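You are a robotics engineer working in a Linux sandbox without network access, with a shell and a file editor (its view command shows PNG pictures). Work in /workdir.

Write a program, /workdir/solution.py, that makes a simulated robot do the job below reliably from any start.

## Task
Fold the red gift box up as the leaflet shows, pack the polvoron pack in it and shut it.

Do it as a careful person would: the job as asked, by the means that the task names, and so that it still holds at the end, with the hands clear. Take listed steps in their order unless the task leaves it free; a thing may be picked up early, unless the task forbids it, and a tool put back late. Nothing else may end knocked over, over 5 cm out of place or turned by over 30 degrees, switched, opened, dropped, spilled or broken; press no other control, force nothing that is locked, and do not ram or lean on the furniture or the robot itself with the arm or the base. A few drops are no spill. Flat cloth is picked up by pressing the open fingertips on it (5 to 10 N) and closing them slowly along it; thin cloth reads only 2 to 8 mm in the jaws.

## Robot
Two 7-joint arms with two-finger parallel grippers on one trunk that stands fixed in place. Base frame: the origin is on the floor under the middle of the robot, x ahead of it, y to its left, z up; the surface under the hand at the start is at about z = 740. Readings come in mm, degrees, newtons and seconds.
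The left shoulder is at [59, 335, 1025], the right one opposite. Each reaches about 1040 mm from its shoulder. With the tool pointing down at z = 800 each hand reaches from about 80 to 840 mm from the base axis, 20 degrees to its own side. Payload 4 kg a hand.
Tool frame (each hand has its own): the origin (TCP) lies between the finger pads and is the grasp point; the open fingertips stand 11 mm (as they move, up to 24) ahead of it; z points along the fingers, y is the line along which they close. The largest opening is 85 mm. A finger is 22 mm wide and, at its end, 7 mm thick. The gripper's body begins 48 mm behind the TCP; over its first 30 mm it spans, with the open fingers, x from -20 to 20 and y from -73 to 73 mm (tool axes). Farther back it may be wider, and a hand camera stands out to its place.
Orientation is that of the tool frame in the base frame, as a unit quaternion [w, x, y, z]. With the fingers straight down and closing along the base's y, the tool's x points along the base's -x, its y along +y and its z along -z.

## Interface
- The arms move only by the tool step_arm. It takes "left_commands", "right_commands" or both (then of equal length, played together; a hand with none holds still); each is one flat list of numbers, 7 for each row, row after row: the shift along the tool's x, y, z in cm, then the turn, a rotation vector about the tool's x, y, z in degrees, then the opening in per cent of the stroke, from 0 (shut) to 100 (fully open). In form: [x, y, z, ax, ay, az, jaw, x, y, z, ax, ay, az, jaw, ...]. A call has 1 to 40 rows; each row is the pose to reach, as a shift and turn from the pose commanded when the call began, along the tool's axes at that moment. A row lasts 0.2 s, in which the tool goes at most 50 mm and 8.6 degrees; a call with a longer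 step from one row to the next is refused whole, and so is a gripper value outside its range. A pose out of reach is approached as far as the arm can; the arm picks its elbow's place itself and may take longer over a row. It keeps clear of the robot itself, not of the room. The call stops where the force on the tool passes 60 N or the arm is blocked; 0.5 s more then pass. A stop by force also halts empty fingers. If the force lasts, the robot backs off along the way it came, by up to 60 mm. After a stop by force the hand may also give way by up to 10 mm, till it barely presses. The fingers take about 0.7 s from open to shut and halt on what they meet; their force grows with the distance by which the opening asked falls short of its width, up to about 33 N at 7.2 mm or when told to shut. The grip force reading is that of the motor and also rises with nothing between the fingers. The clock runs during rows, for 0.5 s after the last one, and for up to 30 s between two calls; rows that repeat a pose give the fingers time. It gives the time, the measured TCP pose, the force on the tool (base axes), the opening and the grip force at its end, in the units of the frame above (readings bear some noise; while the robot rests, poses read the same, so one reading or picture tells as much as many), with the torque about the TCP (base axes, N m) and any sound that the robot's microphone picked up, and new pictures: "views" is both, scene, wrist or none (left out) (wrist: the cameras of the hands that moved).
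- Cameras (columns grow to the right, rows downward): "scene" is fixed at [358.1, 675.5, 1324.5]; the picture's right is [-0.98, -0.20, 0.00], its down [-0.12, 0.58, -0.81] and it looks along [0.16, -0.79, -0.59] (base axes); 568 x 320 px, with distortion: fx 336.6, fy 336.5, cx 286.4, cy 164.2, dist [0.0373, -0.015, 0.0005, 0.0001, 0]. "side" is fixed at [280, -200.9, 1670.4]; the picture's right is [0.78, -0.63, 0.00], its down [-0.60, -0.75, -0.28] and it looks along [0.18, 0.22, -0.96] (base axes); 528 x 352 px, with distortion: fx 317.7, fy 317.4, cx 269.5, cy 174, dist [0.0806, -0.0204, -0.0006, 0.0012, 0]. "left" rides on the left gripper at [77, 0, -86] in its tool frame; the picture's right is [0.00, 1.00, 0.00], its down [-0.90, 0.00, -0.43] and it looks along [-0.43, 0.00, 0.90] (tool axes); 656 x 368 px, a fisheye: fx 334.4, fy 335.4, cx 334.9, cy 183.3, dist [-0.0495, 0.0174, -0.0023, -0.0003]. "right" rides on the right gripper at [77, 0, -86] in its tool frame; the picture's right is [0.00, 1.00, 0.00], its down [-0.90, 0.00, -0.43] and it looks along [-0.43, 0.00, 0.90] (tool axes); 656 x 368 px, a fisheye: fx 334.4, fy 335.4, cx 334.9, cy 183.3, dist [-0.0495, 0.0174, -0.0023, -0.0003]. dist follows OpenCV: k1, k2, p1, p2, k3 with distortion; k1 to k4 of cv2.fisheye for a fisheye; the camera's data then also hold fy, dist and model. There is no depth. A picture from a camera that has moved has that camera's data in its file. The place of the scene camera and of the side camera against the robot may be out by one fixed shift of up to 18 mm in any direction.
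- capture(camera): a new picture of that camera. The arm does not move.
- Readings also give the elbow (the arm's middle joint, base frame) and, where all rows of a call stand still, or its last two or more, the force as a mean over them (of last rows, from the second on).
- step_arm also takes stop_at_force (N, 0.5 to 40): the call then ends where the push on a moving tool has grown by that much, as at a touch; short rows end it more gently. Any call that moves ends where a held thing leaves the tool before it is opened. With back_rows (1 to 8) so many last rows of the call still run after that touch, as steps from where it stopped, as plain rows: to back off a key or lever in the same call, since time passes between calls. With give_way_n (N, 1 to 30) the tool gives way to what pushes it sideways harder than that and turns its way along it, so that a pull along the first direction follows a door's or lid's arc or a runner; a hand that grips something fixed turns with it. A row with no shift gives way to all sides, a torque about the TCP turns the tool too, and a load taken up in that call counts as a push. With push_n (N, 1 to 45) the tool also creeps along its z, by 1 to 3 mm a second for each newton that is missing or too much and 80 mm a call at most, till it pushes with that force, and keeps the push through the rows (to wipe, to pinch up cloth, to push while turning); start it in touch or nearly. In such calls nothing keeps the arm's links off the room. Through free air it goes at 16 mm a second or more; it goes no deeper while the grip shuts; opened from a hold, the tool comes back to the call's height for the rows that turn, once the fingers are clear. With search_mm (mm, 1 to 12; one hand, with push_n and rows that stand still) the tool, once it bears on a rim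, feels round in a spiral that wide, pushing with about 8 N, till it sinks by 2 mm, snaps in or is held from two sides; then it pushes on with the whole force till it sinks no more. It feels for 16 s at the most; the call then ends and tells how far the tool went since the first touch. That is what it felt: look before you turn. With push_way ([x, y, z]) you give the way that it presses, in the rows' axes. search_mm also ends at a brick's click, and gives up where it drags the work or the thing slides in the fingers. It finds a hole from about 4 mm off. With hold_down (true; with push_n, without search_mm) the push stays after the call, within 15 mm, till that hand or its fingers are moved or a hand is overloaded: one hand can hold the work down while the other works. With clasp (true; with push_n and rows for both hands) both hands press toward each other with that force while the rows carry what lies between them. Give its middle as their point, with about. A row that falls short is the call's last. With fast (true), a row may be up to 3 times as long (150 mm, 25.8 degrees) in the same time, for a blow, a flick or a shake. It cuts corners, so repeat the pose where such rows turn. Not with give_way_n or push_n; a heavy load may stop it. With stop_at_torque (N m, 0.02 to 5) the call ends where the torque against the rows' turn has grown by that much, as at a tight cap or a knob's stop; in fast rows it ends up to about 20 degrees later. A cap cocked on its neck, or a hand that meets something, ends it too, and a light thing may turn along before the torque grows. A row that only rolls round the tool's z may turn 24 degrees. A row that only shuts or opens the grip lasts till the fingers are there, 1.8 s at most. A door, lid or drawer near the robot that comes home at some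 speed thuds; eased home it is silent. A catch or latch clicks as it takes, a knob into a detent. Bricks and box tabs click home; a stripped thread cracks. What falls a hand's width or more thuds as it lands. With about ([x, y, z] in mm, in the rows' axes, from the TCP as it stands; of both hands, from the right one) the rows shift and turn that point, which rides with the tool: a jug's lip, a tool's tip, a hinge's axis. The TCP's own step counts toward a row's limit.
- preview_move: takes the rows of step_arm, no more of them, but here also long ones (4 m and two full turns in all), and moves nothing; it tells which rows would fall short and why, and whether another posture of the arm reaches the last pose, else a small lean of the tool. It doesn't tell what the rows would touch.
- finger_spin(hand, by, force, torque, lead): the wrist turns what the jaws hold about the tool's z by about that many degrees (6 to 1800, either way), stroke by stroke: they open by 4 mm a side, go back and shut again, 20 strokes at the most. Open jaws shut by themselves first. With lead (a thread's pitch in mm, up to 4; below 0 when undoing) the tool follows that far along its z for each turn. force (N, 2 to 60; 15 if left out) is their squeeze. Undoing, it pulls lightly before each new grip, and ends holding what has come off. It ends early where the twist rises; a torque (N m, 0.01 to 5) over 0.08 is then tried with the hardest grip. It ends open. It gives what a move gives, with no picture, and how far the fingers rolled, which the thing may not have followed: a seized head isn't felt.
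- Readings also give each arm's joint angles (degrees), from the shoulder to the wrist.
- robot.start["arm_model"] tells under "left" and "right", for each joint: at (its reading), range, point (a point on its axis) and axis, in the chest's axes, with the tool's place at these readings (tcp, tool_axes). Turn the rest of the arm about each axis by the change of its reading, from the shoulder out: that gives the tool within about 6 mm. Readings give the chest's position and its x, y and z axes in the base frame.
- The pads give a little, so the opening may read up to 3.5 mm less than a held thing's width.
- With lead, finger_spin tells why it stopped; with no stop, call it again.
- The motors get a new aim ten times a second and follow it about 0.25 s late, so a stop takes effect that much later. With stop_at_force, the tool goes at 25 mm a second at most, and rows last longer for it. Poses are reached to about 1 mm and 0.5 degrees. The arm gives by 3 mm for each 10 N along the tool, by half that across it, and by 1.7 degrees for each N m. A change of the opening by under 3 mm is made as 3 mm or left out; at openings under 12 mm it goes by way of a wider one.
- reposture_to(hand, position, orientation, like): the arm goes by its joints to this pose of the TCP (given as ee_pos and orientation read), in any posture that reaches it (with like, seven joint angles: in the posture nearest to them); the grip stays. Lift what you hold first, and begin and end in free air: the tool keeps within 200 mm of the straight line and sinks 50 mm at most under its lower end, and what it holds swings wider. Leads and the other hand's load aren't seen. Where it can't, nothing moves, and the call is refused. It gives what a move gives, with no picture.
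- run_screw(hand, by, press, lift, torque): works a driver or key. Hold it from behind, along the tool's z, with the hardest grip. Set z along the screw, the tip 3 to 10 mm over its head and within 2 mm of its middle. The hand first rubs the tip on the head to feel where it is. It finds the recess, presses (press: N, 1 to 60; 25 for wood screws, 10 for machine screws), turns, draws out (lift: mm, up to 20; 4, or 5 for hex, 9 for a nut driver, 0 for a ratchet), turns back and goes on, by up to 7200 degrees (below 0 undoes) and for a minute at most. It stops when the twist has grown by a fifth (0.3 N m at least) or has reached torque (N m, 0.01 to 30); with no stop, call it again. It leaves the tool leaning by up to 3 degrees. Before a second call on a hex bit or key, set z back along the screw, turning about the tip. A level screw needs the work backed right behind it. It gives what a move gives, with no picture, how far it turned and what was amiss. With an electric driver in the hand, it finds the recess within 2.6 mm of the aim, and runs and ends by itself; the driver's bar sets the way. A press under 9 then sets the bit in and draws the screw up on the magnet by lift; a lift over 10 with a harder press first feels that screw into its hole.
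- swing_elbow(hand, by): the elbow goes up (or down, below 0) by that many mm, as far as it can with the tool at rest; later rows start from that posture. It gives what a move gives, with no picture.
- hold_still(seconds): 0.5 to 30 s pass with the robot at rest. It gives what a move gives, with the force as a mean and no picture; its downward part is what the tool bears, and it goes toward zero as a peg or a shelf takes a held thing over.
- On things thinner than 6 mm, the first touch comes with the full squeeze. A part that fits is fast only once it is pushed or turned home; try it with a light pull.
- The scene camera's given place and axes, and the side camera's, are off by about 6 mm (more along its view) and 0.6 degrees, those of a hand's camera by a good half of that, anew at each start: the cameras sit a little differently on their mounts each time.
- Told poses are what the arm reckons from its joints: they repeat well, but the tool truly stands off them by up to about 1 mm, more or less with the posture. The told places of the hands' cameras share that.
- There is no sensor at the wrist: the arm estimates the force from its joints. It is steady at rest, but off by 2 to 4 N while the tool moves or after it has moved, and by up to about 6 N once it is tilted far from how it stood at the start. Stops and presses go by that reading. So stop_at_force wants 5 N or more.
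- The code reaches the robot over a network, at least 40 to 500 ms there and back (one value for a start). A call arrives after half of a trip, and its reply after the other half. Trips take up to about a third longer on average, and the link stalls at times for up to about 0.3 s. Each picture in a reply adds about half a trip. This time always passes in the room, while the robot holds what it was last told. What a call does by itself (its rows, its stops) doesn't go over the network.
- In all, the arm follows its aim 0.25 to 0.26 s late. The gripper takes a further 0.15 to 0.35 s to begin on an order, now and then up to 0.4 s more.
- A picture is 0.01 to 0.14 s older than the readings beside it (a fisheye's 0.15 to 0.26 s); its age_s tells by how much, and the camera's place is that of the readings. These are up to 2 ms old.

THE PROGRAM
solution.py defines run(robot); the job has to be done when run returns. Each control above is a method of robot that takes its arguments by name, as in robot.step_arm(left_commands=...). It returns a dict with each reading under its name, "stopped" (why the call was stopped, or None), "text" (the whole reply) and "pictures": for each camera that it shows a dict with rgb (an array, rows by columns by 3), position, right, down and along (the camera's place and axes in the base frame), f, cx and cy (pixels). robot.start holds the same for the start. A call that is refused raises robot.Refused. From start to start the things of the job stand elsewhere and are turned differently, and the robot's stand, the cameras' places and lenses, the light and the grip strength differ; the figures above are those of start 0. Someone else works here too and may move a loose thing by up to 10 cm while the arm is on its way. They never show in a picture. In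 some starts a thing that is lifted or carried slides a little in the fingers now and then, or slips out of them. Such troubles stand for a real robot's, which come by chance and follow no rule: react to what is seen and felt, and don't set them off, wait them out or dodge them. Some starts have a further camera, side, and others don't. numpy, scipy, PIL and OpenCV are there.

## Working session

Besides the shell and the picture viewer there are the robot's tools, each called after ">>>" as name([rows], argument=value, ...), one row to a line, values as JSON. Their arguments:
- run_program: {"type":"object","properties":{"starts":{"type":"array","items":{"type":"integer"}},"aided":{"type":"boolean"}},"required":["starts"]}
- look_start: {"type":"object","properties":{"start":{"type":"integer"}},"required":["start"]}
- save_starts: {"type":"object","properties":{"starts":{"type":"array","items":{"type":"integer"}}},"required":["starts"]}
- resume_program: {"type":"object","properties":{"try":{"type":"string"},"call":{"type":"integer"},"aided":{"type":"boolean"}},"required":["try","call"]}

Start 0 reads:
clock: 0.0
left_ee_pos: [506.7, 195.9, 1046.2]
left_orientation: [0.001, 0.0, 1.0, 0.0]
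left_contact_force: [0.0, 0.0, 0.0]
left_moment: [0.0, 0.0, 0.0]
left_width: 85.3
left_grasp_force: 0.0
left_joint angles: [-5.8, 26.0, -35.8, 77.9, 15.1, 80.7, 150.4]
left_elbow: [239.9, 355.0, 1405.0]
right_ee_pos: [494.4, -225.3, 1066.6]
right_orientation: [0.0, 0.0, 1.0, 0.001]
right_contact_force: [0.0, 0.0, 0.0]
right_moment: [0.0, 0.0, 0.0]
right_width: 85.3
right_grasp_force: 0.0
right_joint angles: [-24.0, 31.1, -64.2, 78.4, 27.7, 87.2, 141.9]
right_elbow: [251.0, -423.9, 1388.1]
chest position: [0.0, -0.0, 1024.7]
chest axes: [[1.0, 0.0004, 0.0], [-0.0004, 1.0, 0.0], [0.0, 0.0, 1.0]]
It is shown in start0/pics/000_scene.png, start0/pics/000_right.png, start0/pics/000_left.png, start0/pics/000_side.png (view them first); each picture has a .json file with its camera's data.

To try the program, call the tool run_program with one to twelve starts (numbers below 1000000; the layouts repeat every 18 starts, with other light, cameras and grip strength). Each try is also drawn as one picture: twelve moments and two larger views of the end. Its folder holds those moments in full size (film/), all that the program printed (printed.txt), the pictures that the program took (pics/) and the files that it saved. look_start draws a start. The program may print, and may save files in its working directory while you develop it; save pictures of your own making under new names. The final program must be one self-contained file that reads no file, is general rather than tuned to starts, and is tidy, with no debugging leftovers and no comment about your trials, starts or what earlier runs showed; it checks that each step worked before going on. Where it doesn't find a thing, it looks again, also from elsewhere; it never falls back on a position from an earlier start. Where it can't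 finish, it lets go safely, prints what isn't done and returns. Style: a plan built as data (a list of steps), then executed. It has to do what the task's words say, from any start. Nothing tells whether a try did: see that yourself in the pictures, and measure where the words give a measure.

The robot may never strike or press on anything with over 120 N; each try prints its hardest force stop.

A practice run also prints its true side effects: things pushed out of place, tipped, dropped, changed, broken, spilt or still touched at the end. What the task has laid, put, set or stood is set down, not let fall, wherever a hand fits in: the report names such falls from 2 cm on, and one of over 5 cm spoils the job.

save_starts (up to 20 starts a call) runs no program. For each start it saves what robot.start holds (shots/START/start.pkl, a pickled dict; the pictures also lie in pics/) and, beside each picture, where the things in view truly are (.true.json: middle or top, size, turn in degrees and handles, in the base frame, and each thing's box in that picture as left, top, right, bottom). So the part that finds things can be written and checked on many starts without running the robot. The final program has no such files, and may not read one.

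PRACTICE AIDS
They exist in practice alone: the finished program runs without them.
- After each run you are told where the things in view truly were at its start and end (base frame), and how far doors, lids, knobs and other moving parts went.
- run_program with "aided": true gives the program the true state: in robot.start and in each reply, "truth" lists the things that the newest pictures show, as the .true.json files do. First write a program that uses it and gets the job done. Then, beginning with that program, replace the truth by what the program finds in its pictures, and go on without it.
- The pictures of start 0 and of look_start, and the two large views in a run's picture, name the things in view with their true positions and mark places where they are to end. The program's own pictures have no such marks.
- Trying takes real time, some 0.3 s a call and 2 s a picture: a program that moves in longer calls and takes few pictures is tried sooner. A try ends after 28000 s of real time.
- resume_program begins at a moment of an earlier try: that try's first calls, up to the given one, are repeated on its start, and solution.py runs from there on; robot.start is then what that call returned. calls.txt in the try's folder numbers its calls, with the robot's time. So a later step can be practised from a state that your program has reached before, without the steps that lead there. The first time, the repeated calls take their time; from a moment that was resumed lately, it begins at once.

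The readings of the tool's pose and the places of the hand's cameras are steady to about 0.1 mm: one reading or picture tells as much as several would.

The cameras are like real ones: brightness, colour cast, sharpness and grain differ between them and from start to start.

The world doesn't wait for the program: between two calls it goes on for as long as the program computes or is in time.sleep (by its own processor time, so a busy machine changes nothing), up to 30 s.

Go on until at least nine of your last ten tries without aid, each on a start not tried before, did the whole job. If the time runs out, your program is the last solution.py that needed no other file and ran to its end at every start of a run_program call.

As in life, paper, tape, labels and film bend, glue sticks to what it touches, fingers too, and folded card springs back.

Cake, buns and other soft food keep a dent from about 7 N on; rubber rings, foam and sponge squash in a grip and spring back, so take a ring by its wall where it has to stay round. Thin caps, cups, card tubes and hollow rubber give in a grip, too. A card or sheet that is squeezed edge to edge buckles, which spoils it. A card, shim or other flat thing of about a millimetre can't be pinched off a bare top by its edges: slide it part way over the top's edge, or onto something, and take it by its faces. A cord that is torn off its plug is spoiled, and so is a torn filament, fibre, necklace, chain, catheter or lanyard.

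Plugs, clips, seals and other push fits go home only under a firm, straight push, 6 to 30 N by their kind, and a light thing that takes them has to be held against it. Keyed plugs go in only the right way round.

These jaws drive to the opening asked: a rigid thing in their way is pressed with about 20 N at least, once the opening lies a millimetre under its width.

```bash
cd /workdir; ls -laR . | head -60; nproc; free -g; python3 -V
```

```text
.:
total 16
drwxr-xr-x  4 agent agent 4096 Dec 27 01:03 .
drwxr-xr-x 22 root  root  4096 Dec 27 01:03 ..
drwxr-xr-x  2 agent agent 4096 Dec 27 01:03 pics
drwxr-xr-x  3 agent agent 4096 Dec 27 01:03 start0

./pics:
total 8
drwxr-xr-x 2 agent agent 4096 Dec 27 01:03 .
drwxr-xr-x 4 agent agent 4096 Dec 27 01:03 ..

./start0:
total 12
drwxr-xr-x 3 agent agent 4096 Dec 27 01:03 .
drwxr-xr-x 4 agent agent 4096 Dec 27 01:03 ..
drwxr-xr-x 2 agent agent 4096 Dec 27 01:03 pics

./start0/pics:
total 1344
drwxr-xr-x 2 agent agent   4096 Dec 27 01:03 .
drwxr-xr-x 3 agent agent   4096 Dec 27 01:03 ..
-rw-r--r-- 1 agent agent    273 Jan  1  1970 000_left.json
-rw-r--r-- 1 agent agent 360449 Jan  1  1970 000_left.png
-rw-r--r-- 1 agent agent    271 Jan  1  1970 000_right.json
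-rw-r--r-- 1 agent agent 351042 Jan  1  1970 000_right.png
-rw-r--r-- 1 agent agent    271 Jan  1  1970 000_scene.json
-rw-r--r-- 1 agent agent 299716 Jan  1  1970 000_scene.png
-rw-r--r-- 1 agent agent    275 Jan  1  1970 000_side.json
-rw-r--r-- 1 agent agent 331576 Jan  1  1970 000_side.png
2
               total        used        free      shared  buff/cache   available
Mem:               3           0           3           0           0           3
Swap:              0           0           0
Python 3.13.15
```

View /workdir/start0/pics/000_scene.png

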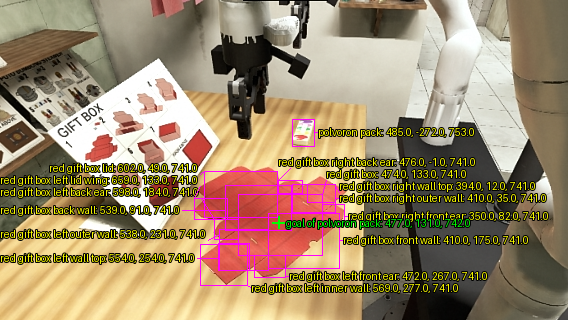

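View /workdir/start0/pics/000_right.png

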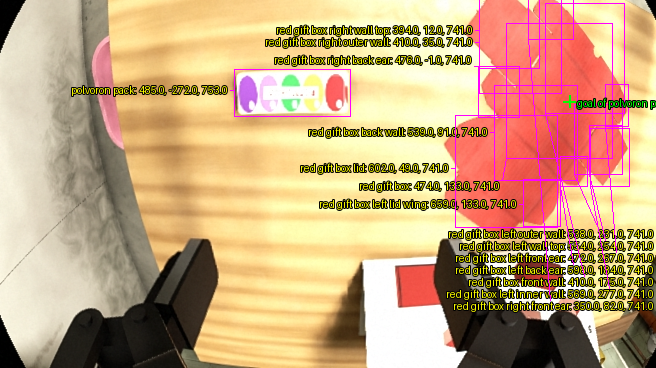

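View /workdir/start0/pics/000_left.png

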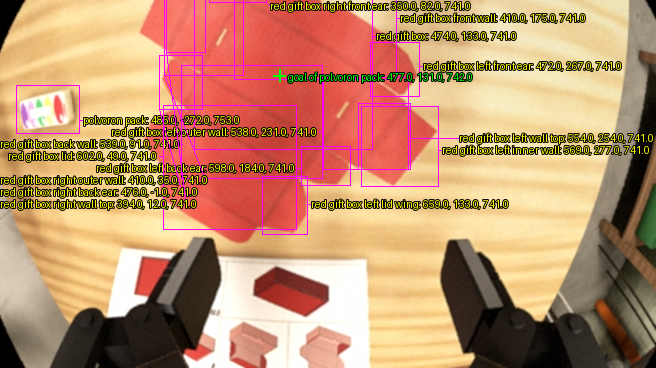

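View /workdir/start0/pics/000_side.png

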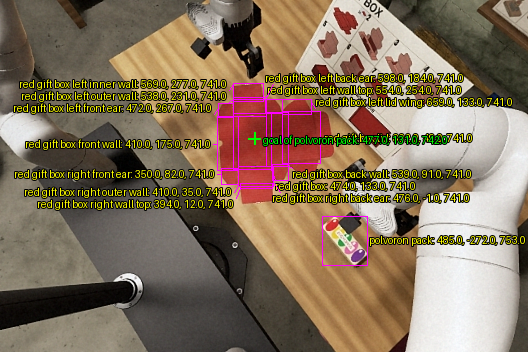

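>>> save_starts(starts=[0,1,2,3,4,5,6,7,8,9,10,11,12,13,14,15,16,17])

```text
shots/0: start.pkl, pics/000_scene.true.json, pics/000_right.true.json, pics/000_left.true.json, pics/000_side.true.json
shots/1: start.pkl, pics/000_scene.true.json, pics/000_right.true.json, pics/000_left.true.json, pics/000_side.true.json
shots/2: start.pkl, pics/000_scene.true.json, pics/000_right.true.json, pics/000_left.true.json, pics/000_side.true.json
shots/3: start.pkl, pics/000_scene.true.json, pics/000_right.true.json, pics/000_left.true.json, pics/000_side.true.json
shots/4: start.pkl, pics/000_scene.true.json, pics/000_right.true.json, pics/000_left.true.json, pics/000_side.true.json
shots/5: start.pkl, pics/000_scene.true.json, pics/000_right.true.json, pics/000_left.true.json, pics/000_side.true.json
shots/6: start.pkl, pics/000_scene.true.json, pics/000_right.true.json, pics/000_left.true.json, pics/000_side.true.json
shots/7: start.pkl, pics/000_scene.true.json, pics/000_right.true.json, pics/000_left.true.json, pics/000_side.true.json
shots/8: start.pkl, pics/000_scene.true.json, pics/000_right.true.json, pics/000_left.true.json, pics/000_side.true.json
shots/9: start.pkl, pics/000_scene.true.json, pics/000_right.true.json, pics/000_left.true.json, pics/000_side.true.json
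shots/10: start.pkl, pics/000_scene.true.json, pics/000_right.true.json, pics/000_left.true.json, pics/000_side.true.json
shots/11: start.pkl, pics/000_scene.true.json, pics/000_right.true.json, pics/000_left.true.json, pics/000_side.true.json
shots/12: start.pkl, pics/000_scene.true.json, pics/000_right.true.json, pics/000_left.true.json, pics/000_side.true.json
shots/13: start.pkl, pics/000_scene.true.json, pics/000_right.true.json, pics/000_left.true.json, pics/000_side.true.json
shots/14: start.pkl, pics/000_scene.true.json, pics/000_right.true.json, pics/000_left.true.json, pics/000_side.true.json
shots/15: start.pkl, pics/000_scene.true.json, pics/000_right.true.json, pics/000_left.true.json, pics/000_side.true.json
shots/16: start.pkl, pics/000_scene.true.json, pics/000_right.true.json, pics/000_left.true.json, pics/000_side.true.json
shots/17: start.pkl, pics/000_scene.true.json, pics/000_right.true.json, pics/000_left.true.json, pics/000_side.true.json
```

```bash
cd /workdir; cat start0/pics/*.json; ls -R shots | head -40; pip list 2>/dev/null
```

```text
{"position": [430.3, 195.6, 1133.2], "right": [-0.0014, 1.0, -0.0017], "down": [0.9029, 0.0021, 0.4299], "along": [0.4299, -0.0009, -0.9029], "f": 334.4, "cx": 334.9, "cy": 183.3, "fy": 335.4, "dist": [-0.0495, 0.0174, -0.0023, -0.0003], "model": "fisheye", "age_s": 0.179}{"position": [417.3, -225.4, 1152.0], "right": [-0.0003, 1.0, -0.0001], "down": [0.903, 0.0003, 0.4296], "along": [0.4296, 0.0001, -0.903], "f": 334.4, "cx": 334.9, "cy": 183.3, "fy": 335.4, "dist": [-0.0495, 0.0174, -0.0023, -0.0003], "model": "fisheye", "age_s": 0.229}{"position": [358.1, 675.5, 1324.5], "right": [-0.9803, -0.1976, 0.0], "down": [-0.117, 0.5804, -0.8059], "along": [0.1592, -0.79, -0.5921], "f": 336.6, "cx": 286.4, "cy": 164.2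, "fy": 336.5, "dist": [0.0373, -0.015, 0.0005, 0.0001, 0], "model": "radial", "age_s": 0.026}{"position": [280.0, -200.9, 1670.4], "right": [0.7805, -0.6251, 0.0], "down": [-0.5995, -0.7485, -0.2835], "along": [0.1772, 0.2212, -0.959], "f": 317.7, "cx": 269.5, "cy": 174.0, "fy": 317.4, "dist": [0.0806, -0.0204, -0.0006, 0.0012, 0], "model": "radial", "age_s": 0.028}shots:
0
1
10
11
12
13
14
15
16
17
2
3
4
5
6
7
8
9

shots/0:
pics
start.pkl

shots/0/pics:
000_left.json
000_left.png
000_left.true.json
000_right.json
000_right.png
000_right.true.json
000_scene.json
000_scene.png
000_scene.true.json
000_side.json
000_side.png
000_side.true.json

shots/1:
pics
```

```bash
cd /workdir; python3 -c "
import json,pickle
import numpy as np
d=json.load(open('shots/0/pics/000_side.true.json'))
print(type(d))
for t in (d if isinstance(d,list) else d.items()): print(t)
s=pickle.load(open('shots/0/start.pkl','rb'))
for k,v in s.items():
    if k=='pictures':
        for c,p in v.items(): print(c,{a:(b if a!='rgb' else b.shape) for a,b in p.items()})
    else: print(k,v)
"; python3 -c "import numpy,scipy,cv2,PIL;print(numpy.__version__,scipy.__version__,cv2.__version__,PIL.__version__)"; python3 -c "import matplotlib"; python3 -c "import mujoco"; which gcc
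```

```text
<class 'dict'>
('time_s', 0.0)
('things', [{'name': 'red gift box', 'centre': [474.0, 133.0, 741.0], 'size': [181.0, 102.0, 2.0], 'yaw': -123.0, 'tilt': 0, 'foot_top_z': [740.0, 742.0], 'box': [233, 113, 271, 169]}, {'name': 'polvoron pack', 'centre': [485.0, -272.0, 753.0], 'size': [135.0, 52.0, 26.0], 'yaw': -91.0, 'tilt': 0, 'foot_top_z': [740.0, 766.0], 'box': [322, 216, 367, 265]}, {'name': 'red gift box inside', 'top': [477.0, 131.0, 742.0], 'size': [142.0, 76.0], 'yaw': -123.0}, {'name': 'red gift box left outer wall', 'centre': [538.0, 231.0, 741.0], 'moves': 'turns', 'axis': [0.84, -0.55, 0.0], 'pivot': [524.0, 209.0, 741.0], 'now': -0.0, 'shut_open': [90.0, 0.0], 'box': [233, 99, 266, 116]}, {'name': 'red gift box left wall top', 'centre': [554.0, 254.0, 741.0], 'moves': 'turns', 'axis': [0.84, -0.55, 0.0], 'pivot': [553.0, 252.0, 741.0], 'now': -0.0, 'shut_open': [90.0, 0.0], 'box': [233, 97, 263, 101]}, {'name': 'red gift box left front ear', 'centre': [472.0, 267.0, 741.0], 'handles': [[484.0, 279.0, 741.0]], 'moves': 'turns', 'axis': [0.84, -0.55, 0.0], 'pivot': [458.0, 249.0, 741.0], 'now': -0.0, 'shut_open': [90.0, 0.0], 'box': [218, 103, 233, 117]}, {'name': 'red gift box left back ear', 'centre': [598.0, 184.0, 741.0], 'handles': [[604.0, 200.0, 741.0]], 'moves': 'turns', 'axis': [0.84, -0.55, 0.0], 'pivot': [587.0, 164.0, 741.0], 'now': 0.0, 'shut_open': [90.0, 0.0], 'box': [265, 99, 282, 113]}, {'name': 'red gift box front wall', 'centre': [410.0, 175.0, 741.0], 'moves': 'turns', 'axis': [0.55, 0.84, 0.0], 'pivot': [432.0, 161.0, 741.0], 'now': 0.0, 'shut_open': [90.0, 0.0], 'box': [217, 116, 238, 170]}, {'name': 'red gift box left inner wall', 'centre': [569.0, 277.0, 741.0], 'handles': [[579.0, 292.0, 741.0]], 'moves': 'turns', 'axis':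 [0.84, -0.55, 0.0], 'pivot': [555.0, 256.0, 741.0], 'now': -0.0, 'shut_open': [90.0, 0.0], 'box': [233, 83, 263, 99]}, {'name': 'red gift box back wall', 'centre': [539.0, 91.0, 741.0], 'moves': 'turns', 'axis': [-0.55, -0.84, 0.0], 'pivot': [517.0, 105.0, 741.0], 'now': -0.0, 'shut_open': [90.0, 0.0], 'box': [266, 112, 288, 166]}, {'name': 'red gift box left lid wing', 'centre': [659.0, 133.0, 741.0], 'handles': [[677.0, 141.0, 741.0]], 'moves': 'turns', 'axis': [0.84, -0.55, 0.0], 'pivot': [646.0, 118.0, 741.0], 'now': 0.0, 'shut_open': [90.0, 0.0], 'box': [282, 99, 311, 114]}, {'name': 'red gift box lid', 'centre': [602.0, 49.0, 741.0], 'moves': 'turns', 'axis': [-0.55, -0.84, 0.0], 'pivot': [560.0, 76.0, 741.0], 'now': -0.0, 'shut_open': [90.0, 0.0], 'box': [282, 111, 320, 163]}, {'name': 'red gift box right outer wall', 'centre': [410.0, 35.0, 741.0], 'moves': 'turns', 'axis': [-0.84, 0.55, 0.0], 'pivot': [424.0, 57.0, 741.0], 'now': -0.0, 'shut_open': [90.0, 0.0], 'box': [238, 166, 273, 186]}, {'name': 'red gift box right front ear', 'centre': [350.0, 82.0, 741.0], 'handles': [[344.0, 66.0, 741.0]], 'moves': 'turns', 'axis': [-0.84, 0.55, 0.0], 'pivot': [361.0, 102.0, 741.0], 'now': -0.0, 'shut_open': [90.0, 0.0], 'box': [221, 168, 238, 184]}, {'name': 'red gift box right back ear', 'centre': [476.0, -1.0, 741.0], 'handles': [[464.0, -13.0, 741.0]], 'moves': 'turns', 'axis': [-0.84, 0.55, 0.0], 'pivot': [490.0, 16.0, 741.0], 'now': 0.0, 'shut_open': [90.0, 0.0], 'box': [272, 164, 288, 180]}, {'name': 'red gift box right wall top', 'centre': [394.0, 12.0, 741.0], 'moves': 'turns', 'axis': [-0.84, 0.55, 0.0], 'pivot': [396.0, 14.0, 741.0], 'now': -0.0, 'shut_open': [90.0, 0.0], 'box': [240, 183, 272, 188]}])
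stopped None
text clock: 0.0
left_ee_pos: [506.7, 195.9, 1046.2]
left_orientation: [0.001, 0.0, 1.0, 0.0]
left_contact_force: [0.0, 0.0, 0.0]
left_moment: [0.0, 0.0, 0.0]
left_width: 85.3
left_grasp_force: 0.0
left_joint angles: [-5.8, 26.0, -35.8, 77.9, 15.1, 80.7, 150.4]
left_elbow: [239.9, 355.0, 1405.0]
right_ee_pos: [494.4, -225.3, 1066.6]
right_orientation: [0.0, 0.0, 1.0, 0.001]
right_contact_force: [0.0, 0.0, 0.0]
right_moment: [0.0, 0.0, 0.0]
right_width: 85.3
right_grasp_force: 0.0
right_joint angles: [-24.0, 31.1, -64.2, 78.4, 27.7, 87.2, 141.9]
right_elbow: [251.0, -423.9, 1388.1]
chest position: [0.0, -0.0, 1024.7]
chest axes: [[1.0, 0.0004, 0.0], [-0.0004, 1.0, 0.0], [0.0, 0.0, 1.0]]
clock 0.0
left_ee_pos [506.7, 195.9, 1046.2]
left_orientation [0.001, 0.0, 1.0, 0.0]
left_contact_force [0.0, 0.0, 0.0]
left_moment [0.0, 0.0, 0.0]
left_width 85.3
left_grasp_force 0.0
left_joint angles [-5.8, 26.0, -35.8, 77.9, 15.1, 80.7, 150.4]
left_elbow [239.9, 355.0, 1405.0]
right_ee_pos [494.4, -225.3, 1066.6]
right_orientation [0.0, 0.0, 1.0, 0.001]
right_contact_force [0.0, 0.0, 0.0]
right_moment [0.0, 0.0, 0.0]
right_width 85.3
right_grasp_force 0.0
right_joint angles [-24.0, 31.1, -64.2, 78.4, 27.7, 87.2, 141.9]
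right_elbow [251.0, -423.9, 1388.1]
chest position [0.0, -0.0, 1024.7]
chest axes [[1.0, 0.0004, 0.0], [-0.0004, 1.0, 0.0], [0.0, 0.0, 1.0]]
scene {'position': array([ 358.1,  675.5, 1324.5]), 'right': array([-0.9803, -0.1976,  0.    ]), 'down': array([-0.117 ,  0.5804, -0.8059]), 'along': array([ 0.1592, -0.79  , -0.5921]), 'f': 336.6, 'cx': 286.4, 'cy': 164.2, 'fy': 336.5, 'dist': array([ 0.0373, -0.015 ,  0.0005,  0.0001,  0.    ]), 'model': 'radial', 'age_s': 0.026, 'rgb': (320, 568, 3)}
right {'position': array([ 417.3, -225.4, 1152. ]), 'right': array([-3.e-04,  1.e+00, -1.e-04]), 'down': array([9.030e-01, 3.000e-04, 4.296e-01]), 'along': array([ 4.296e-01,  1.000e-04, -9.030e-01]), 'f': 334.4, 'cx': 334.9, 'cy': 183.3, 'fy': 335.4, 'dist': array([-0.0495,  0.0174, -0.0023, -0.0003]), 'model': 'fisheye', 'age_s': 0.229, 'rgb': (368, 656, 3)}
left {'position': array([ 430.3,  195.6, 1133.2]), 'right': array([-0.0014,  1.    , -0.0017]), 'down': array([0.9029, 0.0021, 0.4299]), 'along': array([ 4.299e-01, -9.000e-04, -9.029e-01]), 'f': 334.4, 'cx': 334.9, 'cy': 183.3, 'fy': 335.4, 'dist': array([-0.0495,  0.0174, -0.0023, -0.0003]), 'model': 'fisheye', 'age_s': 0.179, 'rgb': (368, 656, 3)}
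side {'position': array([ 280. , -200.9, 1670.4]), 'right': array([ 0.7805, -0.6251,  0.    ]), 'down': array([-0.5995, -0.7485, -0.2835]), 'along': array([ 0.1772,  0.2212, -0.959 ]), 'f': 317.7, 'cx': 269.5, 'cy': 174.0, 'fy': 317.4, 'dist': array([ 0.0806, -0.0204, -0.0006,  0.0012,  0.    ]), 'model': 'radial', 'age_s': 0.028, 'rgb': (352, 528, 3)}
arm_model {'left': {'at': [-5.79, 26.03, -35.79, 77.93, 15.08, 80.72, 150.38], 'range': [[-175.0, 175.0], [-126.0, 126.0], [-175.0, 175.0], [2.0, 145.0], [-175.0, 175.0], [-117.0, 117.0], [-175.0, 175.0]], 'point': [[60.0, 330.0, -128.4], [59.5, 335.3, 0.0], [150.7, 351.0, 189.0], [239.7, 354.8, 379.7], [415.8, 247.7, 347.9], [506.6, 195.9, 331.0], [506.7, 195.7, 163.5]], 'axis': [[0.0, 0.0, -1.0], [-0.101, 0.9949, 0.0], [0.4367, 0.0443, 0.8985], [0.4409, 0.8601, -0.2567], [0.8582, -0.4877, -0.1603], [0.4941, 0.8694, 0.0002], [0.001, -0.0003, -1.0]], 'slides': [False, False, False, False, False, False, False], 'tcp': [506.8, 195.7, 21.5], 'tool_axes': [[-1.0, -0.0002, -0.001], [-0.0002, 1.0, -0.0003], [0.001, -0.0003, -1.0]]}, 'right': {'at': [-23.97, 31.08, -64.23, 78.38, 27.69, 87.2, 141.91], 'range': [[-175.0, 175.0], [-126.0, 126.0], [-175.0, 175.0], [2.0, 145.0], [-175.0, 175.0], [-117.0, 117.0], [-175.0, 175.0]], 'point': [[60.0, -330.0, -128.4], [57.8, -334.9, 0.0], [154.5, -384.9, 180.2], [250.4, -424.5, 363.3], [410.9, -291.6, 356.4], [494.2, -226.3, 351.4], [494.2, -225.9, 183.9]], 'axis': [[0.0, 0.0, 1.0], [0.4063, 0.9137, 0.0], [-0.4718, 0.2098, -0.8564], [-0.5281, 0.7106, 0.465], [-0.7866, -0.6156, 0.0474], [-0.6163, 0.7875, 0.0009], [-0.0006, -0.0017, 1.0]], 'slides': [False, False, False, False, False, False, False], 'tcp': [494.2, -225.6, 41.9], 'tool_axes': [[-1.0, 0.0007, -0.0006], [0.0007, 1.0, 0.0017],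 [0.0006, 0.0017, -1.0]]}}
2.3.5 1.16.1 4.12.0 12.3.0Traceback (most recent call last):
  File "<string>", line 1, in <module>
    import matplotlib
ModuleNotFoundError: No module named 'matplotlib'
which: no gcc in (/usr/local/sbin:/usr/local/bin:/usr/sbin:/usr/bin:/sbin:/bin)
```

```bash
cd /workdir; mkdir -p v; python3 -c "
import json,pickle
import numpy as np, cv2
for s in range(18):
    T={}
    for c in ['scene','side','left','right']:
        try: d=json.load(open(f'shots/{s}/pics/000_{c}.true.json'))
        except: continue
        for t in d['things']: T[t['name']]=t
    st=pickle.load(open(f'shots/{s}/start.pkl','rb'))
    print(s, list(st['pictures']), st['left_ee_pos'], st['right_ee_pos'], st['chest position'])
    for n,t in T.items():
        if 'moves' not in t: print('   ',{k:v for k,v in t.items() if k!='box'})
ims=[]
for s in range(18):
    im=cv2.imread(f'shots/{s}/pics/000_side.png'); ims.append(cv2.resize(im,(528,352)))
for k in range(2):
    cv2.imwrite(f'v/side{k}.png',np.vstack([np.hstack(ims[k*9+i*3:k*9+i*3+3]) for i in range(3)]))
ims=[]
for s in range(18):
    im=cv2.imread(f'shots/{s}/pics/000_scene.png'); ims.append(cv2.resize(im,(568,320)))
for k in range(2):
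    cv2.imwrite(f'v/scene{k}.png',np.vstack([np.hstack(ims[k*9+i*3:k*9+i*3+3]) for i in range(3)]))
"
```

```text
0 ['scene', 'right', 'left', 'side'] [506.7, 195.9, 1046.2] [494.4, -225.3, 1066.6] [0.0, -0.0, 1024.7]
    {'name': 'red gift box', 'centre': [474.0, 133.0, 741.0], 'size': [181.0, 102.0, 2.0], 'yaw': -123.0, 'tilt': 0, 'foot_top_z': [740.0, 742.0]}
    {'name': 'polvoron pack', 'centre': [485.0, -272.0, 753.0], 'size': [135.0, 52.0, 26.0], 'yaw': -91.0, 'tilt': 0, 'foot_top_z': [740.0, 766.0]}
    {'name': 'red gift box inside', 'top': [477.0, 131.0, 742.0], 'size': [142.0, 76.0], 'yaw': -123.0}
1 ['scene', 'right', 'left', 'side'] [479.4, 255.8, 1018.1] [453.1, -78.5, 1049.6] [-0.0, 0.0, 1024.8]
    {'name': 'red gift box', 'centre': [486.0, 151.0, 741.0], 'size': [181.0, 102.0, 2.0], 'yaw': 4.0, 'tilt': 0, 'foot_top_z': [740.0, 742.0]}
    {'name': 'polvoron pack', 'centre': [469.0, -187.0, 753.0], 'size': [135.0, 52.0, 26.0], 'yaw': -91.0, 'tilt': 0, 'foot_top_z': [740.0, 766.0]}
    {'name': 'red gift box inside', 'top': [486.0, 155.0, 742.0], 'size': [142.0, 76.0], 'yaw': 4.0}
2 ['scene', 'right', 'left', 'side'] [503.9, 416.5, 1045.0] [375.4, -26.6, 1082.2] [0.2, -0.1, 1025.0]
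    {'name': 'red gift box', 'centre': [473.0, 268.0, 741.0], 'size': [181.0, 102.0, 2.0], 'yaw': -124.0, 'tilt': 0, 'foot_top_z': [740.0, 742.0]}
    {'name': 'polvoron pack', 'centre': [480.0, -125.0, 753.0], 'size': [135.0, 52.0, 26.0], 'yaw': -90.0, 'tilt': 0, 'foot_top_z': [740.0, 766.0]}
    {'name': 'red gift box inside', 'top': [477.0, 265.0, 742.0], 'size': [142.0, 76.0], 'yaw': -124.0}
3 ['scene', 'right', 'left', 'side'] [473.1, 593.8, 1027.2] [373.8, 39.6, 1023.4] [-0.1, -0.0, 1024.8]
    {'name': 'red gift box', 'centre': [441.0, 284.0, 741.0], 'size': [181.0, 102.0, 2.0], 'yaw': -96.0, 'tilt': 0, 'foot_top_z': [740.0, 742.0]}
    {'name': 'polvoron pack', 'centre': [433.0, -95.0, 753.0], 'size': [135.0, 52.0, 26.0], 'yaw': -91.0, 'tilt': 0, 'foot_top_z': [740.0, 766.0]}
    {'name': 'red gift box inside', 'top': [445.0, 284.0, 742.0], 'size': [142.0, 76.0], 'yaw': -96.0}
4 ['scene', 'right', 'left', 'side'] [512.3, 182.3, 1037.7] [509.3, -274.9, 989.5] [0.0, -0.1, 1024.8]
    {'name': 'red gift box', 'centre': [383.0, 96.0, 741.0], 'size': [181.0, 102.0, 2.0], 'yaw': -90.0, 'tilt': 0, 'foot_top_z': [740.0, 742.0]}
    {'name': 'polvoron pack', 'centre': [426.0, -288.0, 753.0], 'size': [135.0, 52.0, 26.0], 'yaw': -91.0, 'tilt': 0, 'foot_top_z': [740.0, 766.0]}
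    {'name': 'red gift box inside', 'top': [387.0, 96.0, 742.0], 'size': [142.0, 76.0], 'yaw': -90.0}
5 ['scene', 'right', 'left', 'side'] [464.1, 282.7, 1071.0] [442.3, -125.5, 1050.7] [0.1, -0.0, 1025.0]
    {'name': 'red gift box', 'centre': [377.0, 139.0, 741.0], 'size': [181.0, 102.0, 2.0], 'yaw': -100.0, 'tilt': 0, 'foot_top_z': [740.0, 742.0]}
    {'name': 'polvoron pack', 'centre': [486.0, -124.0, 753.0], 'size': [135.0, 52.0, 26.0], 'yaw': -90.0, 'tilt': 0, 'foot_top_z': [740.0, 766.0]}
    {'name': 'red gift box inside', 'top': [381.0, 139.0, 742.0], 'size': [142.0, 76.0], 'yaw': -100.0}
6 ['scene', 'right', 'left', 'side'] [519.5, 379.9, 1039.1] [457.3, -50.1, 977.9] [0.0, 0.0, 1024.9]
    {'name': 'red gift box', 'centre': [402.0, 169.0, 741.0], 'size': [181.0, 102.0, 2.0], 'yaw': -124.0, 'tilt': 0, 'foot_top_z': [740.0, 742.0]}
    {'name': 'polvoron pack', 'centre': [421.0, -148.0, 753.0], 'size': [135.0, 52.0, 26.0], 'yaw': -90.0, 'tilt': 0, 'foot_top_z': [740.0, 766.0]}
    {'name': 'red gift box inside', 'top': [406.0, 167.0, 742.0], 'size': [142.0, 76.0], 'yaw': -124.0}
7 ['scene', 'right', 'left', 'side'] [504.7, 371.5, 1018.9] [529.1, -123.4, 1011.2] [-0.1, 0.0, 1024.9]
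    {'name': 'red gift box', 'centre': [441.0, 203.0, 741.0], 'size': [181.0, 102.0, 2.0], 'yaw': -8.0, 'tilt': 0, 'foot_top_z': [740.0, 742.0]}
    {'name': 'polvoron pack', 'centre': [436.0, -136.0, 753.0], 'size': [135.0, 52.0, 26.0], 'yaw': -90.0, 'tilt': 0, 'foot_top_z': [740.0, 766.0]}
    {'name': 'red gift box inside', 'top': [442.0, 207.0, 742.0], 'size': [142.0, 76.0], 'yaw': -8.0}
8 ['scene', 'right', 'left', 'side'] [544.0, 436.5, 993.0] [451.0, -91.2, 1035.2] [0.0, -0.1, 1024.7]
    {'name': 'red gift box', 'centre': [420.0, 191.0, 741.0], 'size': [181.0, 102.0, 2.0], 'yaw': -79.0, 'tilt': 0, 'foot_top_z': [740.0, 742.0]}
    {'name': 'polvoron pack', 'centre': [434.0, -225.0, 753.0], 'size': [135.0, 52.0, 26.0], 'yaw': -90.0, 'tilt': 0, 'foot_top_z': [740.0, 766.0]}
    {'name': 'red gift box inside', 'top': [424.0, 192.0, 742.0], 'size': [142.0, 76.0], 'yaw': -79.0}
9 ['scene', 'right', 'left', 'side'] [538.6, 403.6, 997.7] [454.0, -70.0, 1041.9] [-0.1, 0.0, 1025.0]
    {'name': 'red gift box', 'centre': [445.0, 243.0, 741.0], 'size': [181.0, 102.0, 2.0], 'yaw': -70.0, 'tilt': 0, 'foot_top_z': [740.0, 742.0]}
    {'name': 'polvoron pack', 'centre': [469.0, -201.0, 753.0], 'size': [135.0, 52.0, 26.0], 'yaw': -90.0, 'tilt': 0, 'foot_top_z': [740.0, 766.0]}
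    {'name': 'red gift box inside', 'top': [449.0, 245.0, 742.0], 'size': [142.0, 76.0], 'yaw': -70.0}
10 ['scene', 'right', 'left', 'side'] [499.9, 212.1, 1009.3] [499.5, -213.9, 1029.3] [-0.1, -0.1, 1024.7]
    {'name': 'red gift box', 'centre': [483.0, 105.0, 741.0], 'size': [181.0, 102.0, 2.0], 'yaw': -102.0, 'tilt': 0, 'foot_top_z': [740.0, 742.0]}
    {'name': 'polvoron pack', 'centre': [478.0, -184.0, 753.0], 'size': [135.0, 52.0, 26.0], 'yaw': -89.0, 'tilt': 0, 'foot_top_z': [740.0, 766.0]}
    {'name': 'red gift box inside', 'top': [487.0, 104.0, 742.0], 'size': [142.0, 76.0], 'yaw': -102.0}
11 ['scene', 'right', 'left', 'side'] [461.2, 288.5, 1055.1] [451.3, -89.2, 1054.7] [-0.1, -0.2, 1024.9]
    {'name': 'red gift box', 'centre': [421.0, 140.0, 741.0], 'size': [181.0, 102.0, 2.0], 'yaw': -122.0, 'tilt': 0, 'foot_top_z': [740.0, 742.0]}
    {'name': 'polvoron pack', 'centre': [439.0, -151.0, 753.0], 'size': [135.0, 52.0, 26.0], 'yaw': -90.0, 'tilt': 0, 'foot_top_z': [740.0, 766.0]}
    {'name': 'red gift box inside', 'top': [424.0, 138.0, 742.0], 'size': [142.0, 76.0], 'yaw': -122.0}
12 ['scene', 'right', 'left', 'side'] [412.6, 524.5, 1082.8] [376.7, 6.3, 1031.9] [-0.2, -0.1, 1024.7]
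    {'name': 'red gift box', 'centre': [393.0, 344.0, 741.0], 'size': [181.0, 102.0, 2.0], 'yaw': -112.0, 'tilt': 0, 'foot_top_z': [740.0, 742.0]}
    {'name': 'polvoron pack', 'centre': [490.0, -95.0, 753.0], 'size': [135.0, 52.0, 26.0], 'yaw': -90.0, 'tilt': 0, 'foot_top_z': [740.0, 766.0]}
    {'name': 'red gift box inside', 'top': [397.0, 342.0, 742.0], 'size': [142.0, 76.0], 'yaw': -112.0}
13 ['scene', 'right', 'left', 'side'] [533.4, 537.3, 1008.5] [376.4, -18.7, 1041.2] [0.0, -0.1, 1024.8]
    {'name': 'red gift box', 'centre': [441.0, 251.0, 741.0], 'size': [181.0, 102.0, 2.0], 'yaw': -56.0, 'tilt': 0, 'foot_top_z': [740.0, 742.0]}
    {'name': 'polvoron pack', 'centre': [487.0, -167.0, 753.0], 'size': [135.0, 52.0, 26.0], 'yaw': -88.0, 'tilt': 0, 'foot_top_z': [740.0, 766.0]}
    {'name': 'red gift box inside', 'top': [445.0, 253.0, 742.0], 'size': [142.0, 76.0], 'yaw': -56.0}
14 ['scene', 'right', 'left', 'side'] [481.7, 578.1, 1021.1] [376.0, 12.5, 1042.5] [0.1, 0.2, 1024.8]
    {'name': 'red gift box', 'centre': [349.0, 288.0, 741.0], 'size': [181.0, 102.0, 2.0], 'yaw': -88.0, 'tilt': 0, 'foot_top_z': [740.0, 742.0]}
    {'name': 'polvoron pack', 'centre': [380.0, -75.0, 753.0], 'size': [135.0, 52.0, 26.0], 'yaw': -90.0, 'tilt': 0, 'foot_top_z': [740.0, 766.0]}
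    {'name': 'red gift box inside', 'top': [353.0, 288.0, 742.0], 'size': [142.0, 76.0], 'yaw': -88.0}
15 ['scene', 'right', 'left', 'side'] [485.8, 244.6, 988.1] [428.2, -167.3, 1072.3] [-0.0, 0.0, 1024.9]
    {'name': 'red gift box', 'centre': [450.0, 126.0, 741.0], 'size': [181.0, 102.0, 2.0], 'yaw': -51.0, 'tilt': 0, 'foot_top_z': [740.0, 742.0]}
    {'name': 'polvoron pack', 'centre': [478.0, -185.0, 753.0], 'size': [135.0, 52.0, 26.0], 'yaw': -91.0, 'tilt': 0, 'foot_top_z': [740.0, 766.0]}
    {'name': 'red gift box inside', 'top': [453.0, 129.0, 742.0], 'size': [142.0, 76.0], 'yaw': -51.0}
16 ['scene', 'right', 'left', 'side'] [437.5, 322.7, 1079.6] [374.3, -37.2, 1025.0] [-0.0, 0.3, 1025.0]
    {'name': 'red gift box', 'centre': [466.0, 175.0, 741.0], 'size': [181.0, 102.0, 2.0], 'yaw': -71.0, 'tilt': 0, 'foot_top_z': [740.0, 742.0]}
    {'name': 'polvoron pack', 'centre': [520.0, -104.0, 753.0], 'size': [135.0, 52.0, 26.0], 'yaw': -91.0, 'tilt': 0, 'foot_top_z': [740.0, 766.0]}
    {'name': 'red gift box inside', 'top': [470.0, 176.0, 742.0], 'size': [142.0, 76.0], 'yaw': -71.0}
17 ['scene', 'right', 'left', 'side'] [519.7, 159.9, 1005.9] [472.3, -269.1, 1078.1] [0.0, 0.2, 1024.7]
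    {'name': 'red gift box', 'centre': [503.0, 54.0, 741.0], 'size': [181.0, 102.0, 2.0], 'yaw': -119.0, 'tilt': 0, 'foot_top_z': [740.0, 742.0]}
    {'name': 'polvoron pack', 'centre': [525.0, -212.0, 753.0], 'size': [135.0, 52.0, 26.0], 'yaw': -91.0, 'tilt': 0, 'foot_top_z': [740.0, 766.0]}
    {'name': 'red gift box inside', 'top': [506.0, 53.0, 742.0], 'size': [142.0, 76.0], 'yaw': -119.0}
```

View /workdir/v/side0.png

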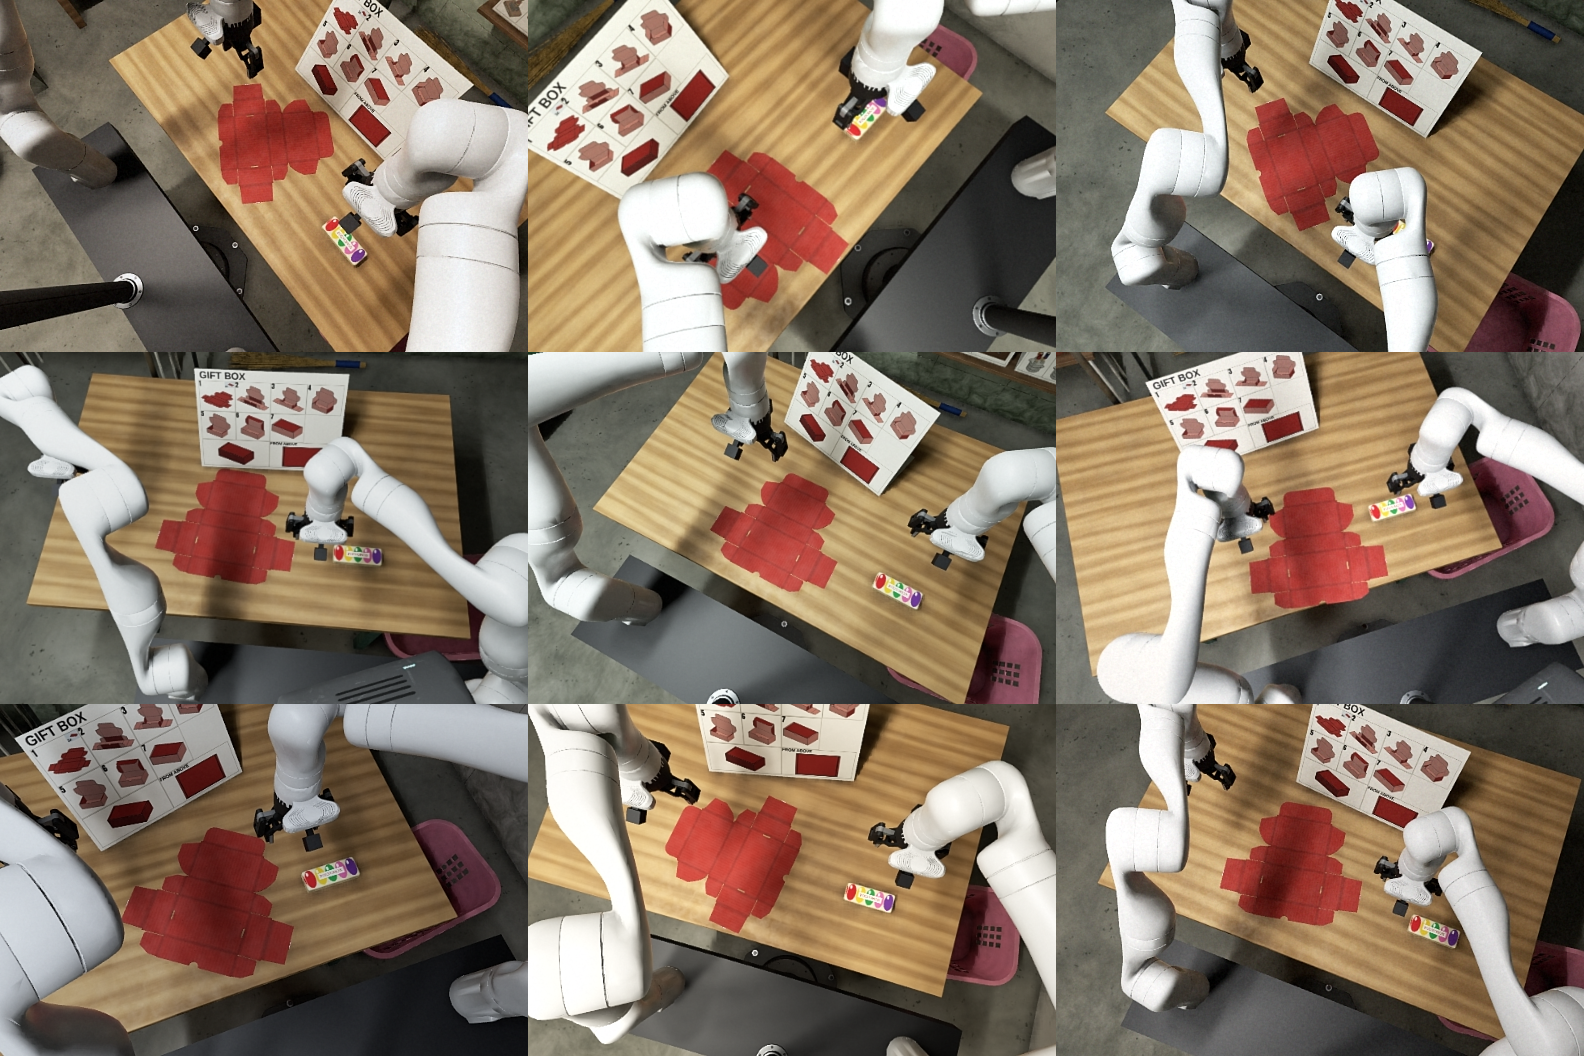

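View /workdir/v/scene1.png

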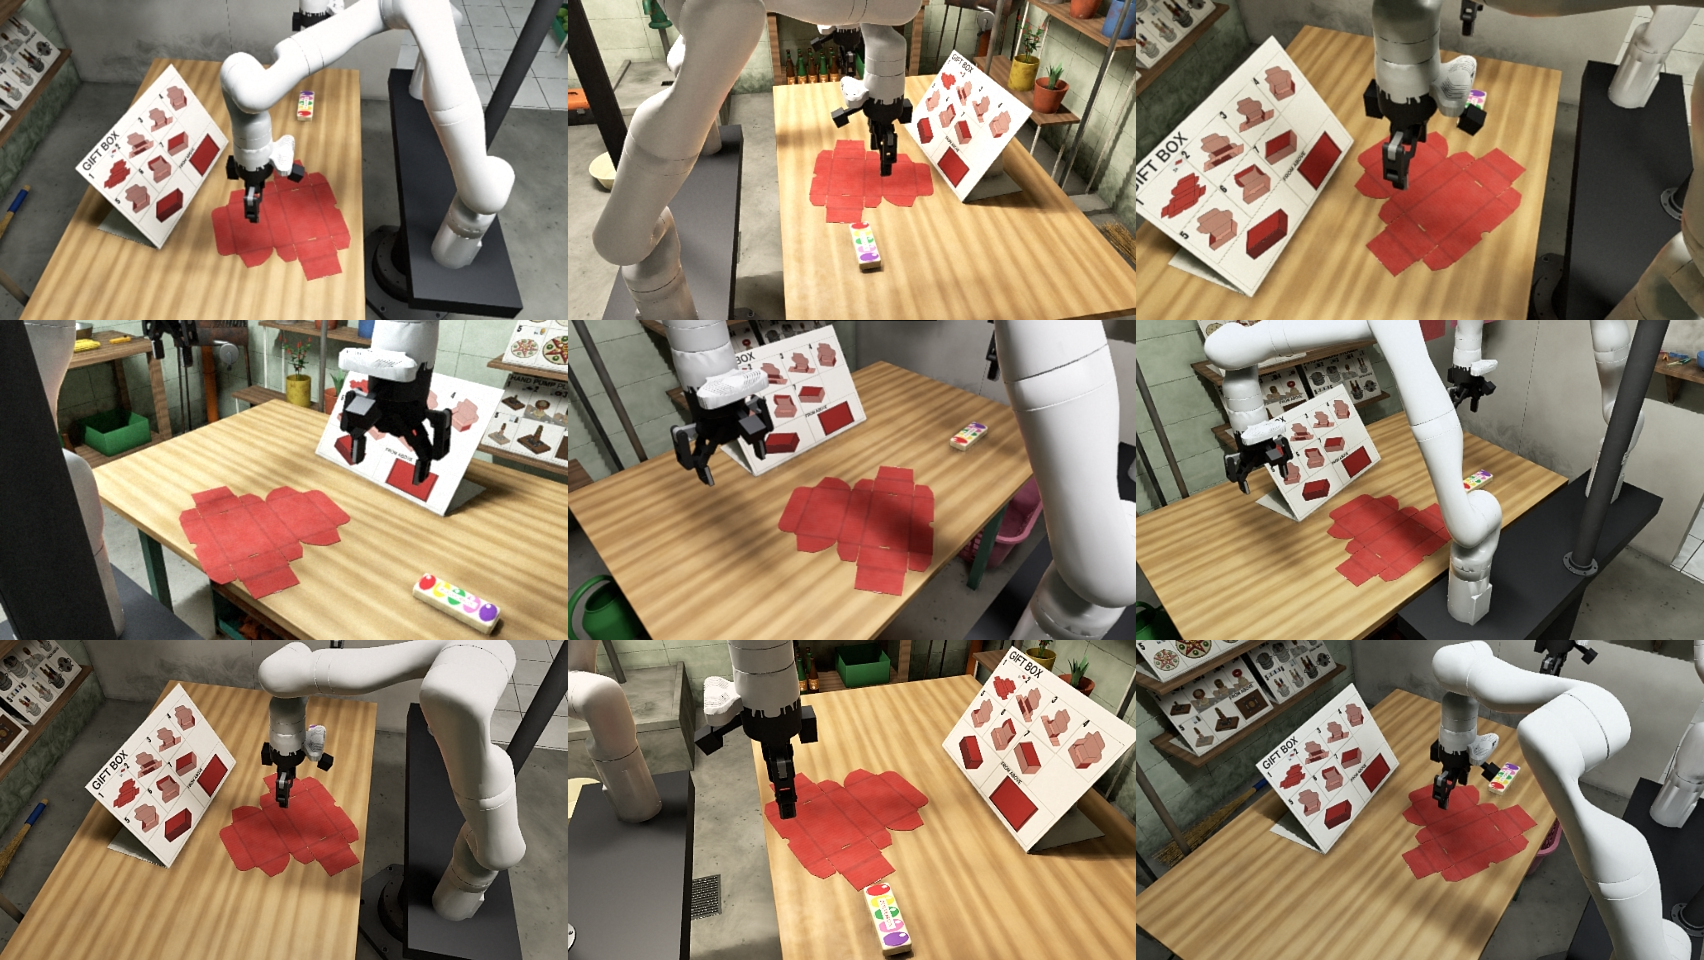

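```bash
cd /workdir; python3 -c "
import json,pickle
import numpy as np, cv2
from collections import defaultdict
acc=defaultdict(list)
for s in range(18):
    T={}
    for c in ['scene','side','left','right']:
        try: d=json.load(open(f'shots/{s}/pics/000_{c}.true.json'))
        except: continue
        for t in d['things']: T[t['name']]=t
    b=T['red gift box']; a=np.radians(b['yaw']); R=np.array([[np.cos(a),-np.sin(a)],[np.sin(a),np.cos(a)]]); c=np.array(b['centre'][:2])
    for n,t in T.items():
        if 'moves' in t:
            h=t.get('handles',[[np.nan]*3])[0]
            acc[n].append(np.r_[R.T@(np.array(t['centre'][:2])-c),R.T@(np.array(t['pivot'][:2])-c),R.T@np.array(t['axis'][:2]),R.T@(np.array(h[:2])-c),t['shut_open'],t['now']])
np.set_printoptions(suppress=True,precision=1,linewidth=200)
for n,v in acc.items(): print(n.ljust(32),len(v),np.mean(v,0),np.std(v,0)[:4])
"
cat > lib.py <<'EOF'
import numpy as np, cv2
from scipy.spatial.transform import Rotation as Rot, Slerp
def qR(q): return Rot.from_quat([q[1],q[2],q[3],q[0]]).as_matrix()
def Rq(R):
    q=Rot.from_matrix(R).as_quat(); return [q[3],q[0],q[1],q[2]]
EOF
cat > solution.py <<'EOF'
import numpy as np, cv2
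from scipy.spatial.transform import Rotation as Rot, Slerp
def qR(q): return Rot.from_quat([q[1],q[2],q[3],q[0]]).as_matrix()
def Rz(a): return Rot.from_euler('z',a,degrees=True).as_matrix()
def Ry(a): return Rot.from_euler('y',a,degrees=True).as_matrix()
DOWN=np.diag([-1.,1,-1])
def run(robot):
    st=robot.start
    P={h:(np.array(st[h+'_ee_pos']),qR(st[h+'_orientation'])) for h in('left','right')}
    def go(h,p,R,jaw=100,**k):
        p0,R0=P[h]; p=np.array(p,float)
        rv=Rot.from_matrix(R0.T@R).as_rotvec(degrees=True); d=R0.T@(p-p0)
        n=int(max(np.linalg.norm(d)/40,np.linalg.norm(rv)/8))+1
        rows=[]
        for i in range(1,n+1): rows+=list(d*i/n/10)+list(rv*i/n)+[jaw]
        rows+=rows[-7:]*2
        r=robot.step_arm(**{h+'_commands':[float(x) for x in rows]},**k)
        P[h]=(p,R); print(r['text']); return r
    go('left',[600,70,1020],Ry(-25)@DOWN,views='wrist')
    go('left',[700,130,1000],Ry(-25)@DOWN,views='wrist')
    go('left',[700,10,1000],Ry(-25)@DOWN,views='wrist')
    go('left',[440,96,950],Ry(25)@DOWN,views='wrist')
    go('left',[380,96,830],Ry(25)@DOWN,views='wrist')
    go('left',[380,220,800],Ry(25)@DOWN,views='wrist')
    go('left',[530,150,800],Ry(25)@DOWN,views='wrist')
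    go('left',[450,96,790],DOWN,jaw=0,views='both')
EOF
```

```text
red gift box left outer wall     18 [-117.1    0.1  -91.     0.4    0.     1.     nan    nan   90.     0.     0. ] [0.4 0.7 0.4 0.7]
red gift box left wall top       18 [-145.4    0.5 -142.9    0.3    0.     1.     nan    nan   90.     0.     0. ] [0.4 1.  0.4 0.9]
red gift box left front ear      14 [-110.5  -75.   -88.5  -77.3    0.     1.  -127.6  -71.3   90.     0.     0. ] [0.6 0.6 0.5 0.6]
red gift box left back ear       18 [-110.5   75.7  -88.5   77.8    0.     1.  -127.5   71.8   90.     0.     0. ] [0.5 0.7 0.6 0.6]
red gift box front wall          11 [ -0.2 -76.6  -0.1 -51.   -1.    0.    nan   nan  90.    0.    0. ] [0.4 0.3 0.4 0.4]
red gift box left inner wall     16 [-173.     0.1 -147.6    0.3    0.     1.  -190.9    0.2   90.     0.     0. ] [0.4 0.9 0.4 0.9]
red gift box back wall           16 [ 0.  77.3 -0.1 51.3  1.  -0.   nan  nan 90.   0.   0. ] [0.4 0.4 0.4 0.3]
red gift box left lid wing       15 [-101.5  154.8  -82.5  152.3    0.     1.  -118.3  165.5   90.     0.     0. ] [0.8 0.6 0.9 0.6]
red gift box lid                 14 [ -0.1 153.1  -0.  103.2   1.   -0.    nan   nan  90.    0.    0. ] [0.7 0.3 0.7 0.2]
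red gift box right outer wall    16 [117.   -0.   90.7   0.1  -0.   -1.    nan   nan  90.    0.    0. ] [0.4 0.6 0.3 0.5]
red gift box right front ear     10 [110.1 -75.4  88.3 -77.6  -0.   -1.  127.2 -71.5  90.    0.    0. ] [0.5 0.7 0.7 0.7]
red gift box right back ear      17 [110.3  75.5  88.4  77.6  -0.   -1.  127.4  71.5  90.    0.    0. ] [0.5 0.7 0.5 0.6]
red gift box right wall top      17 [145.1   0.  142.7   0.1  -0.   -1.    nan   nan  90.    0.    0. ] [0.3 0.9 0.5 0.8]
red gift box right lid wing      11 [101.7 154.6  82.3 152.1  -0.   -1.  118.4 165.3  90.    0.    0. ] [0.8 0.5 0.9 0.5]
red gift box tuck flap           8 [  0.4 225.6   0.3 202.8   1.   -0.    0.3 240.8  90.    0.    0. ] [0.9 0.4 0.8 0.5]
red gift box right inner wall    15 [172.8   0.  147.4   0.2  -0.   -1.  190.9   0.1  90.    0.    0. ] [0.5 1.  0.3 0.9]
```

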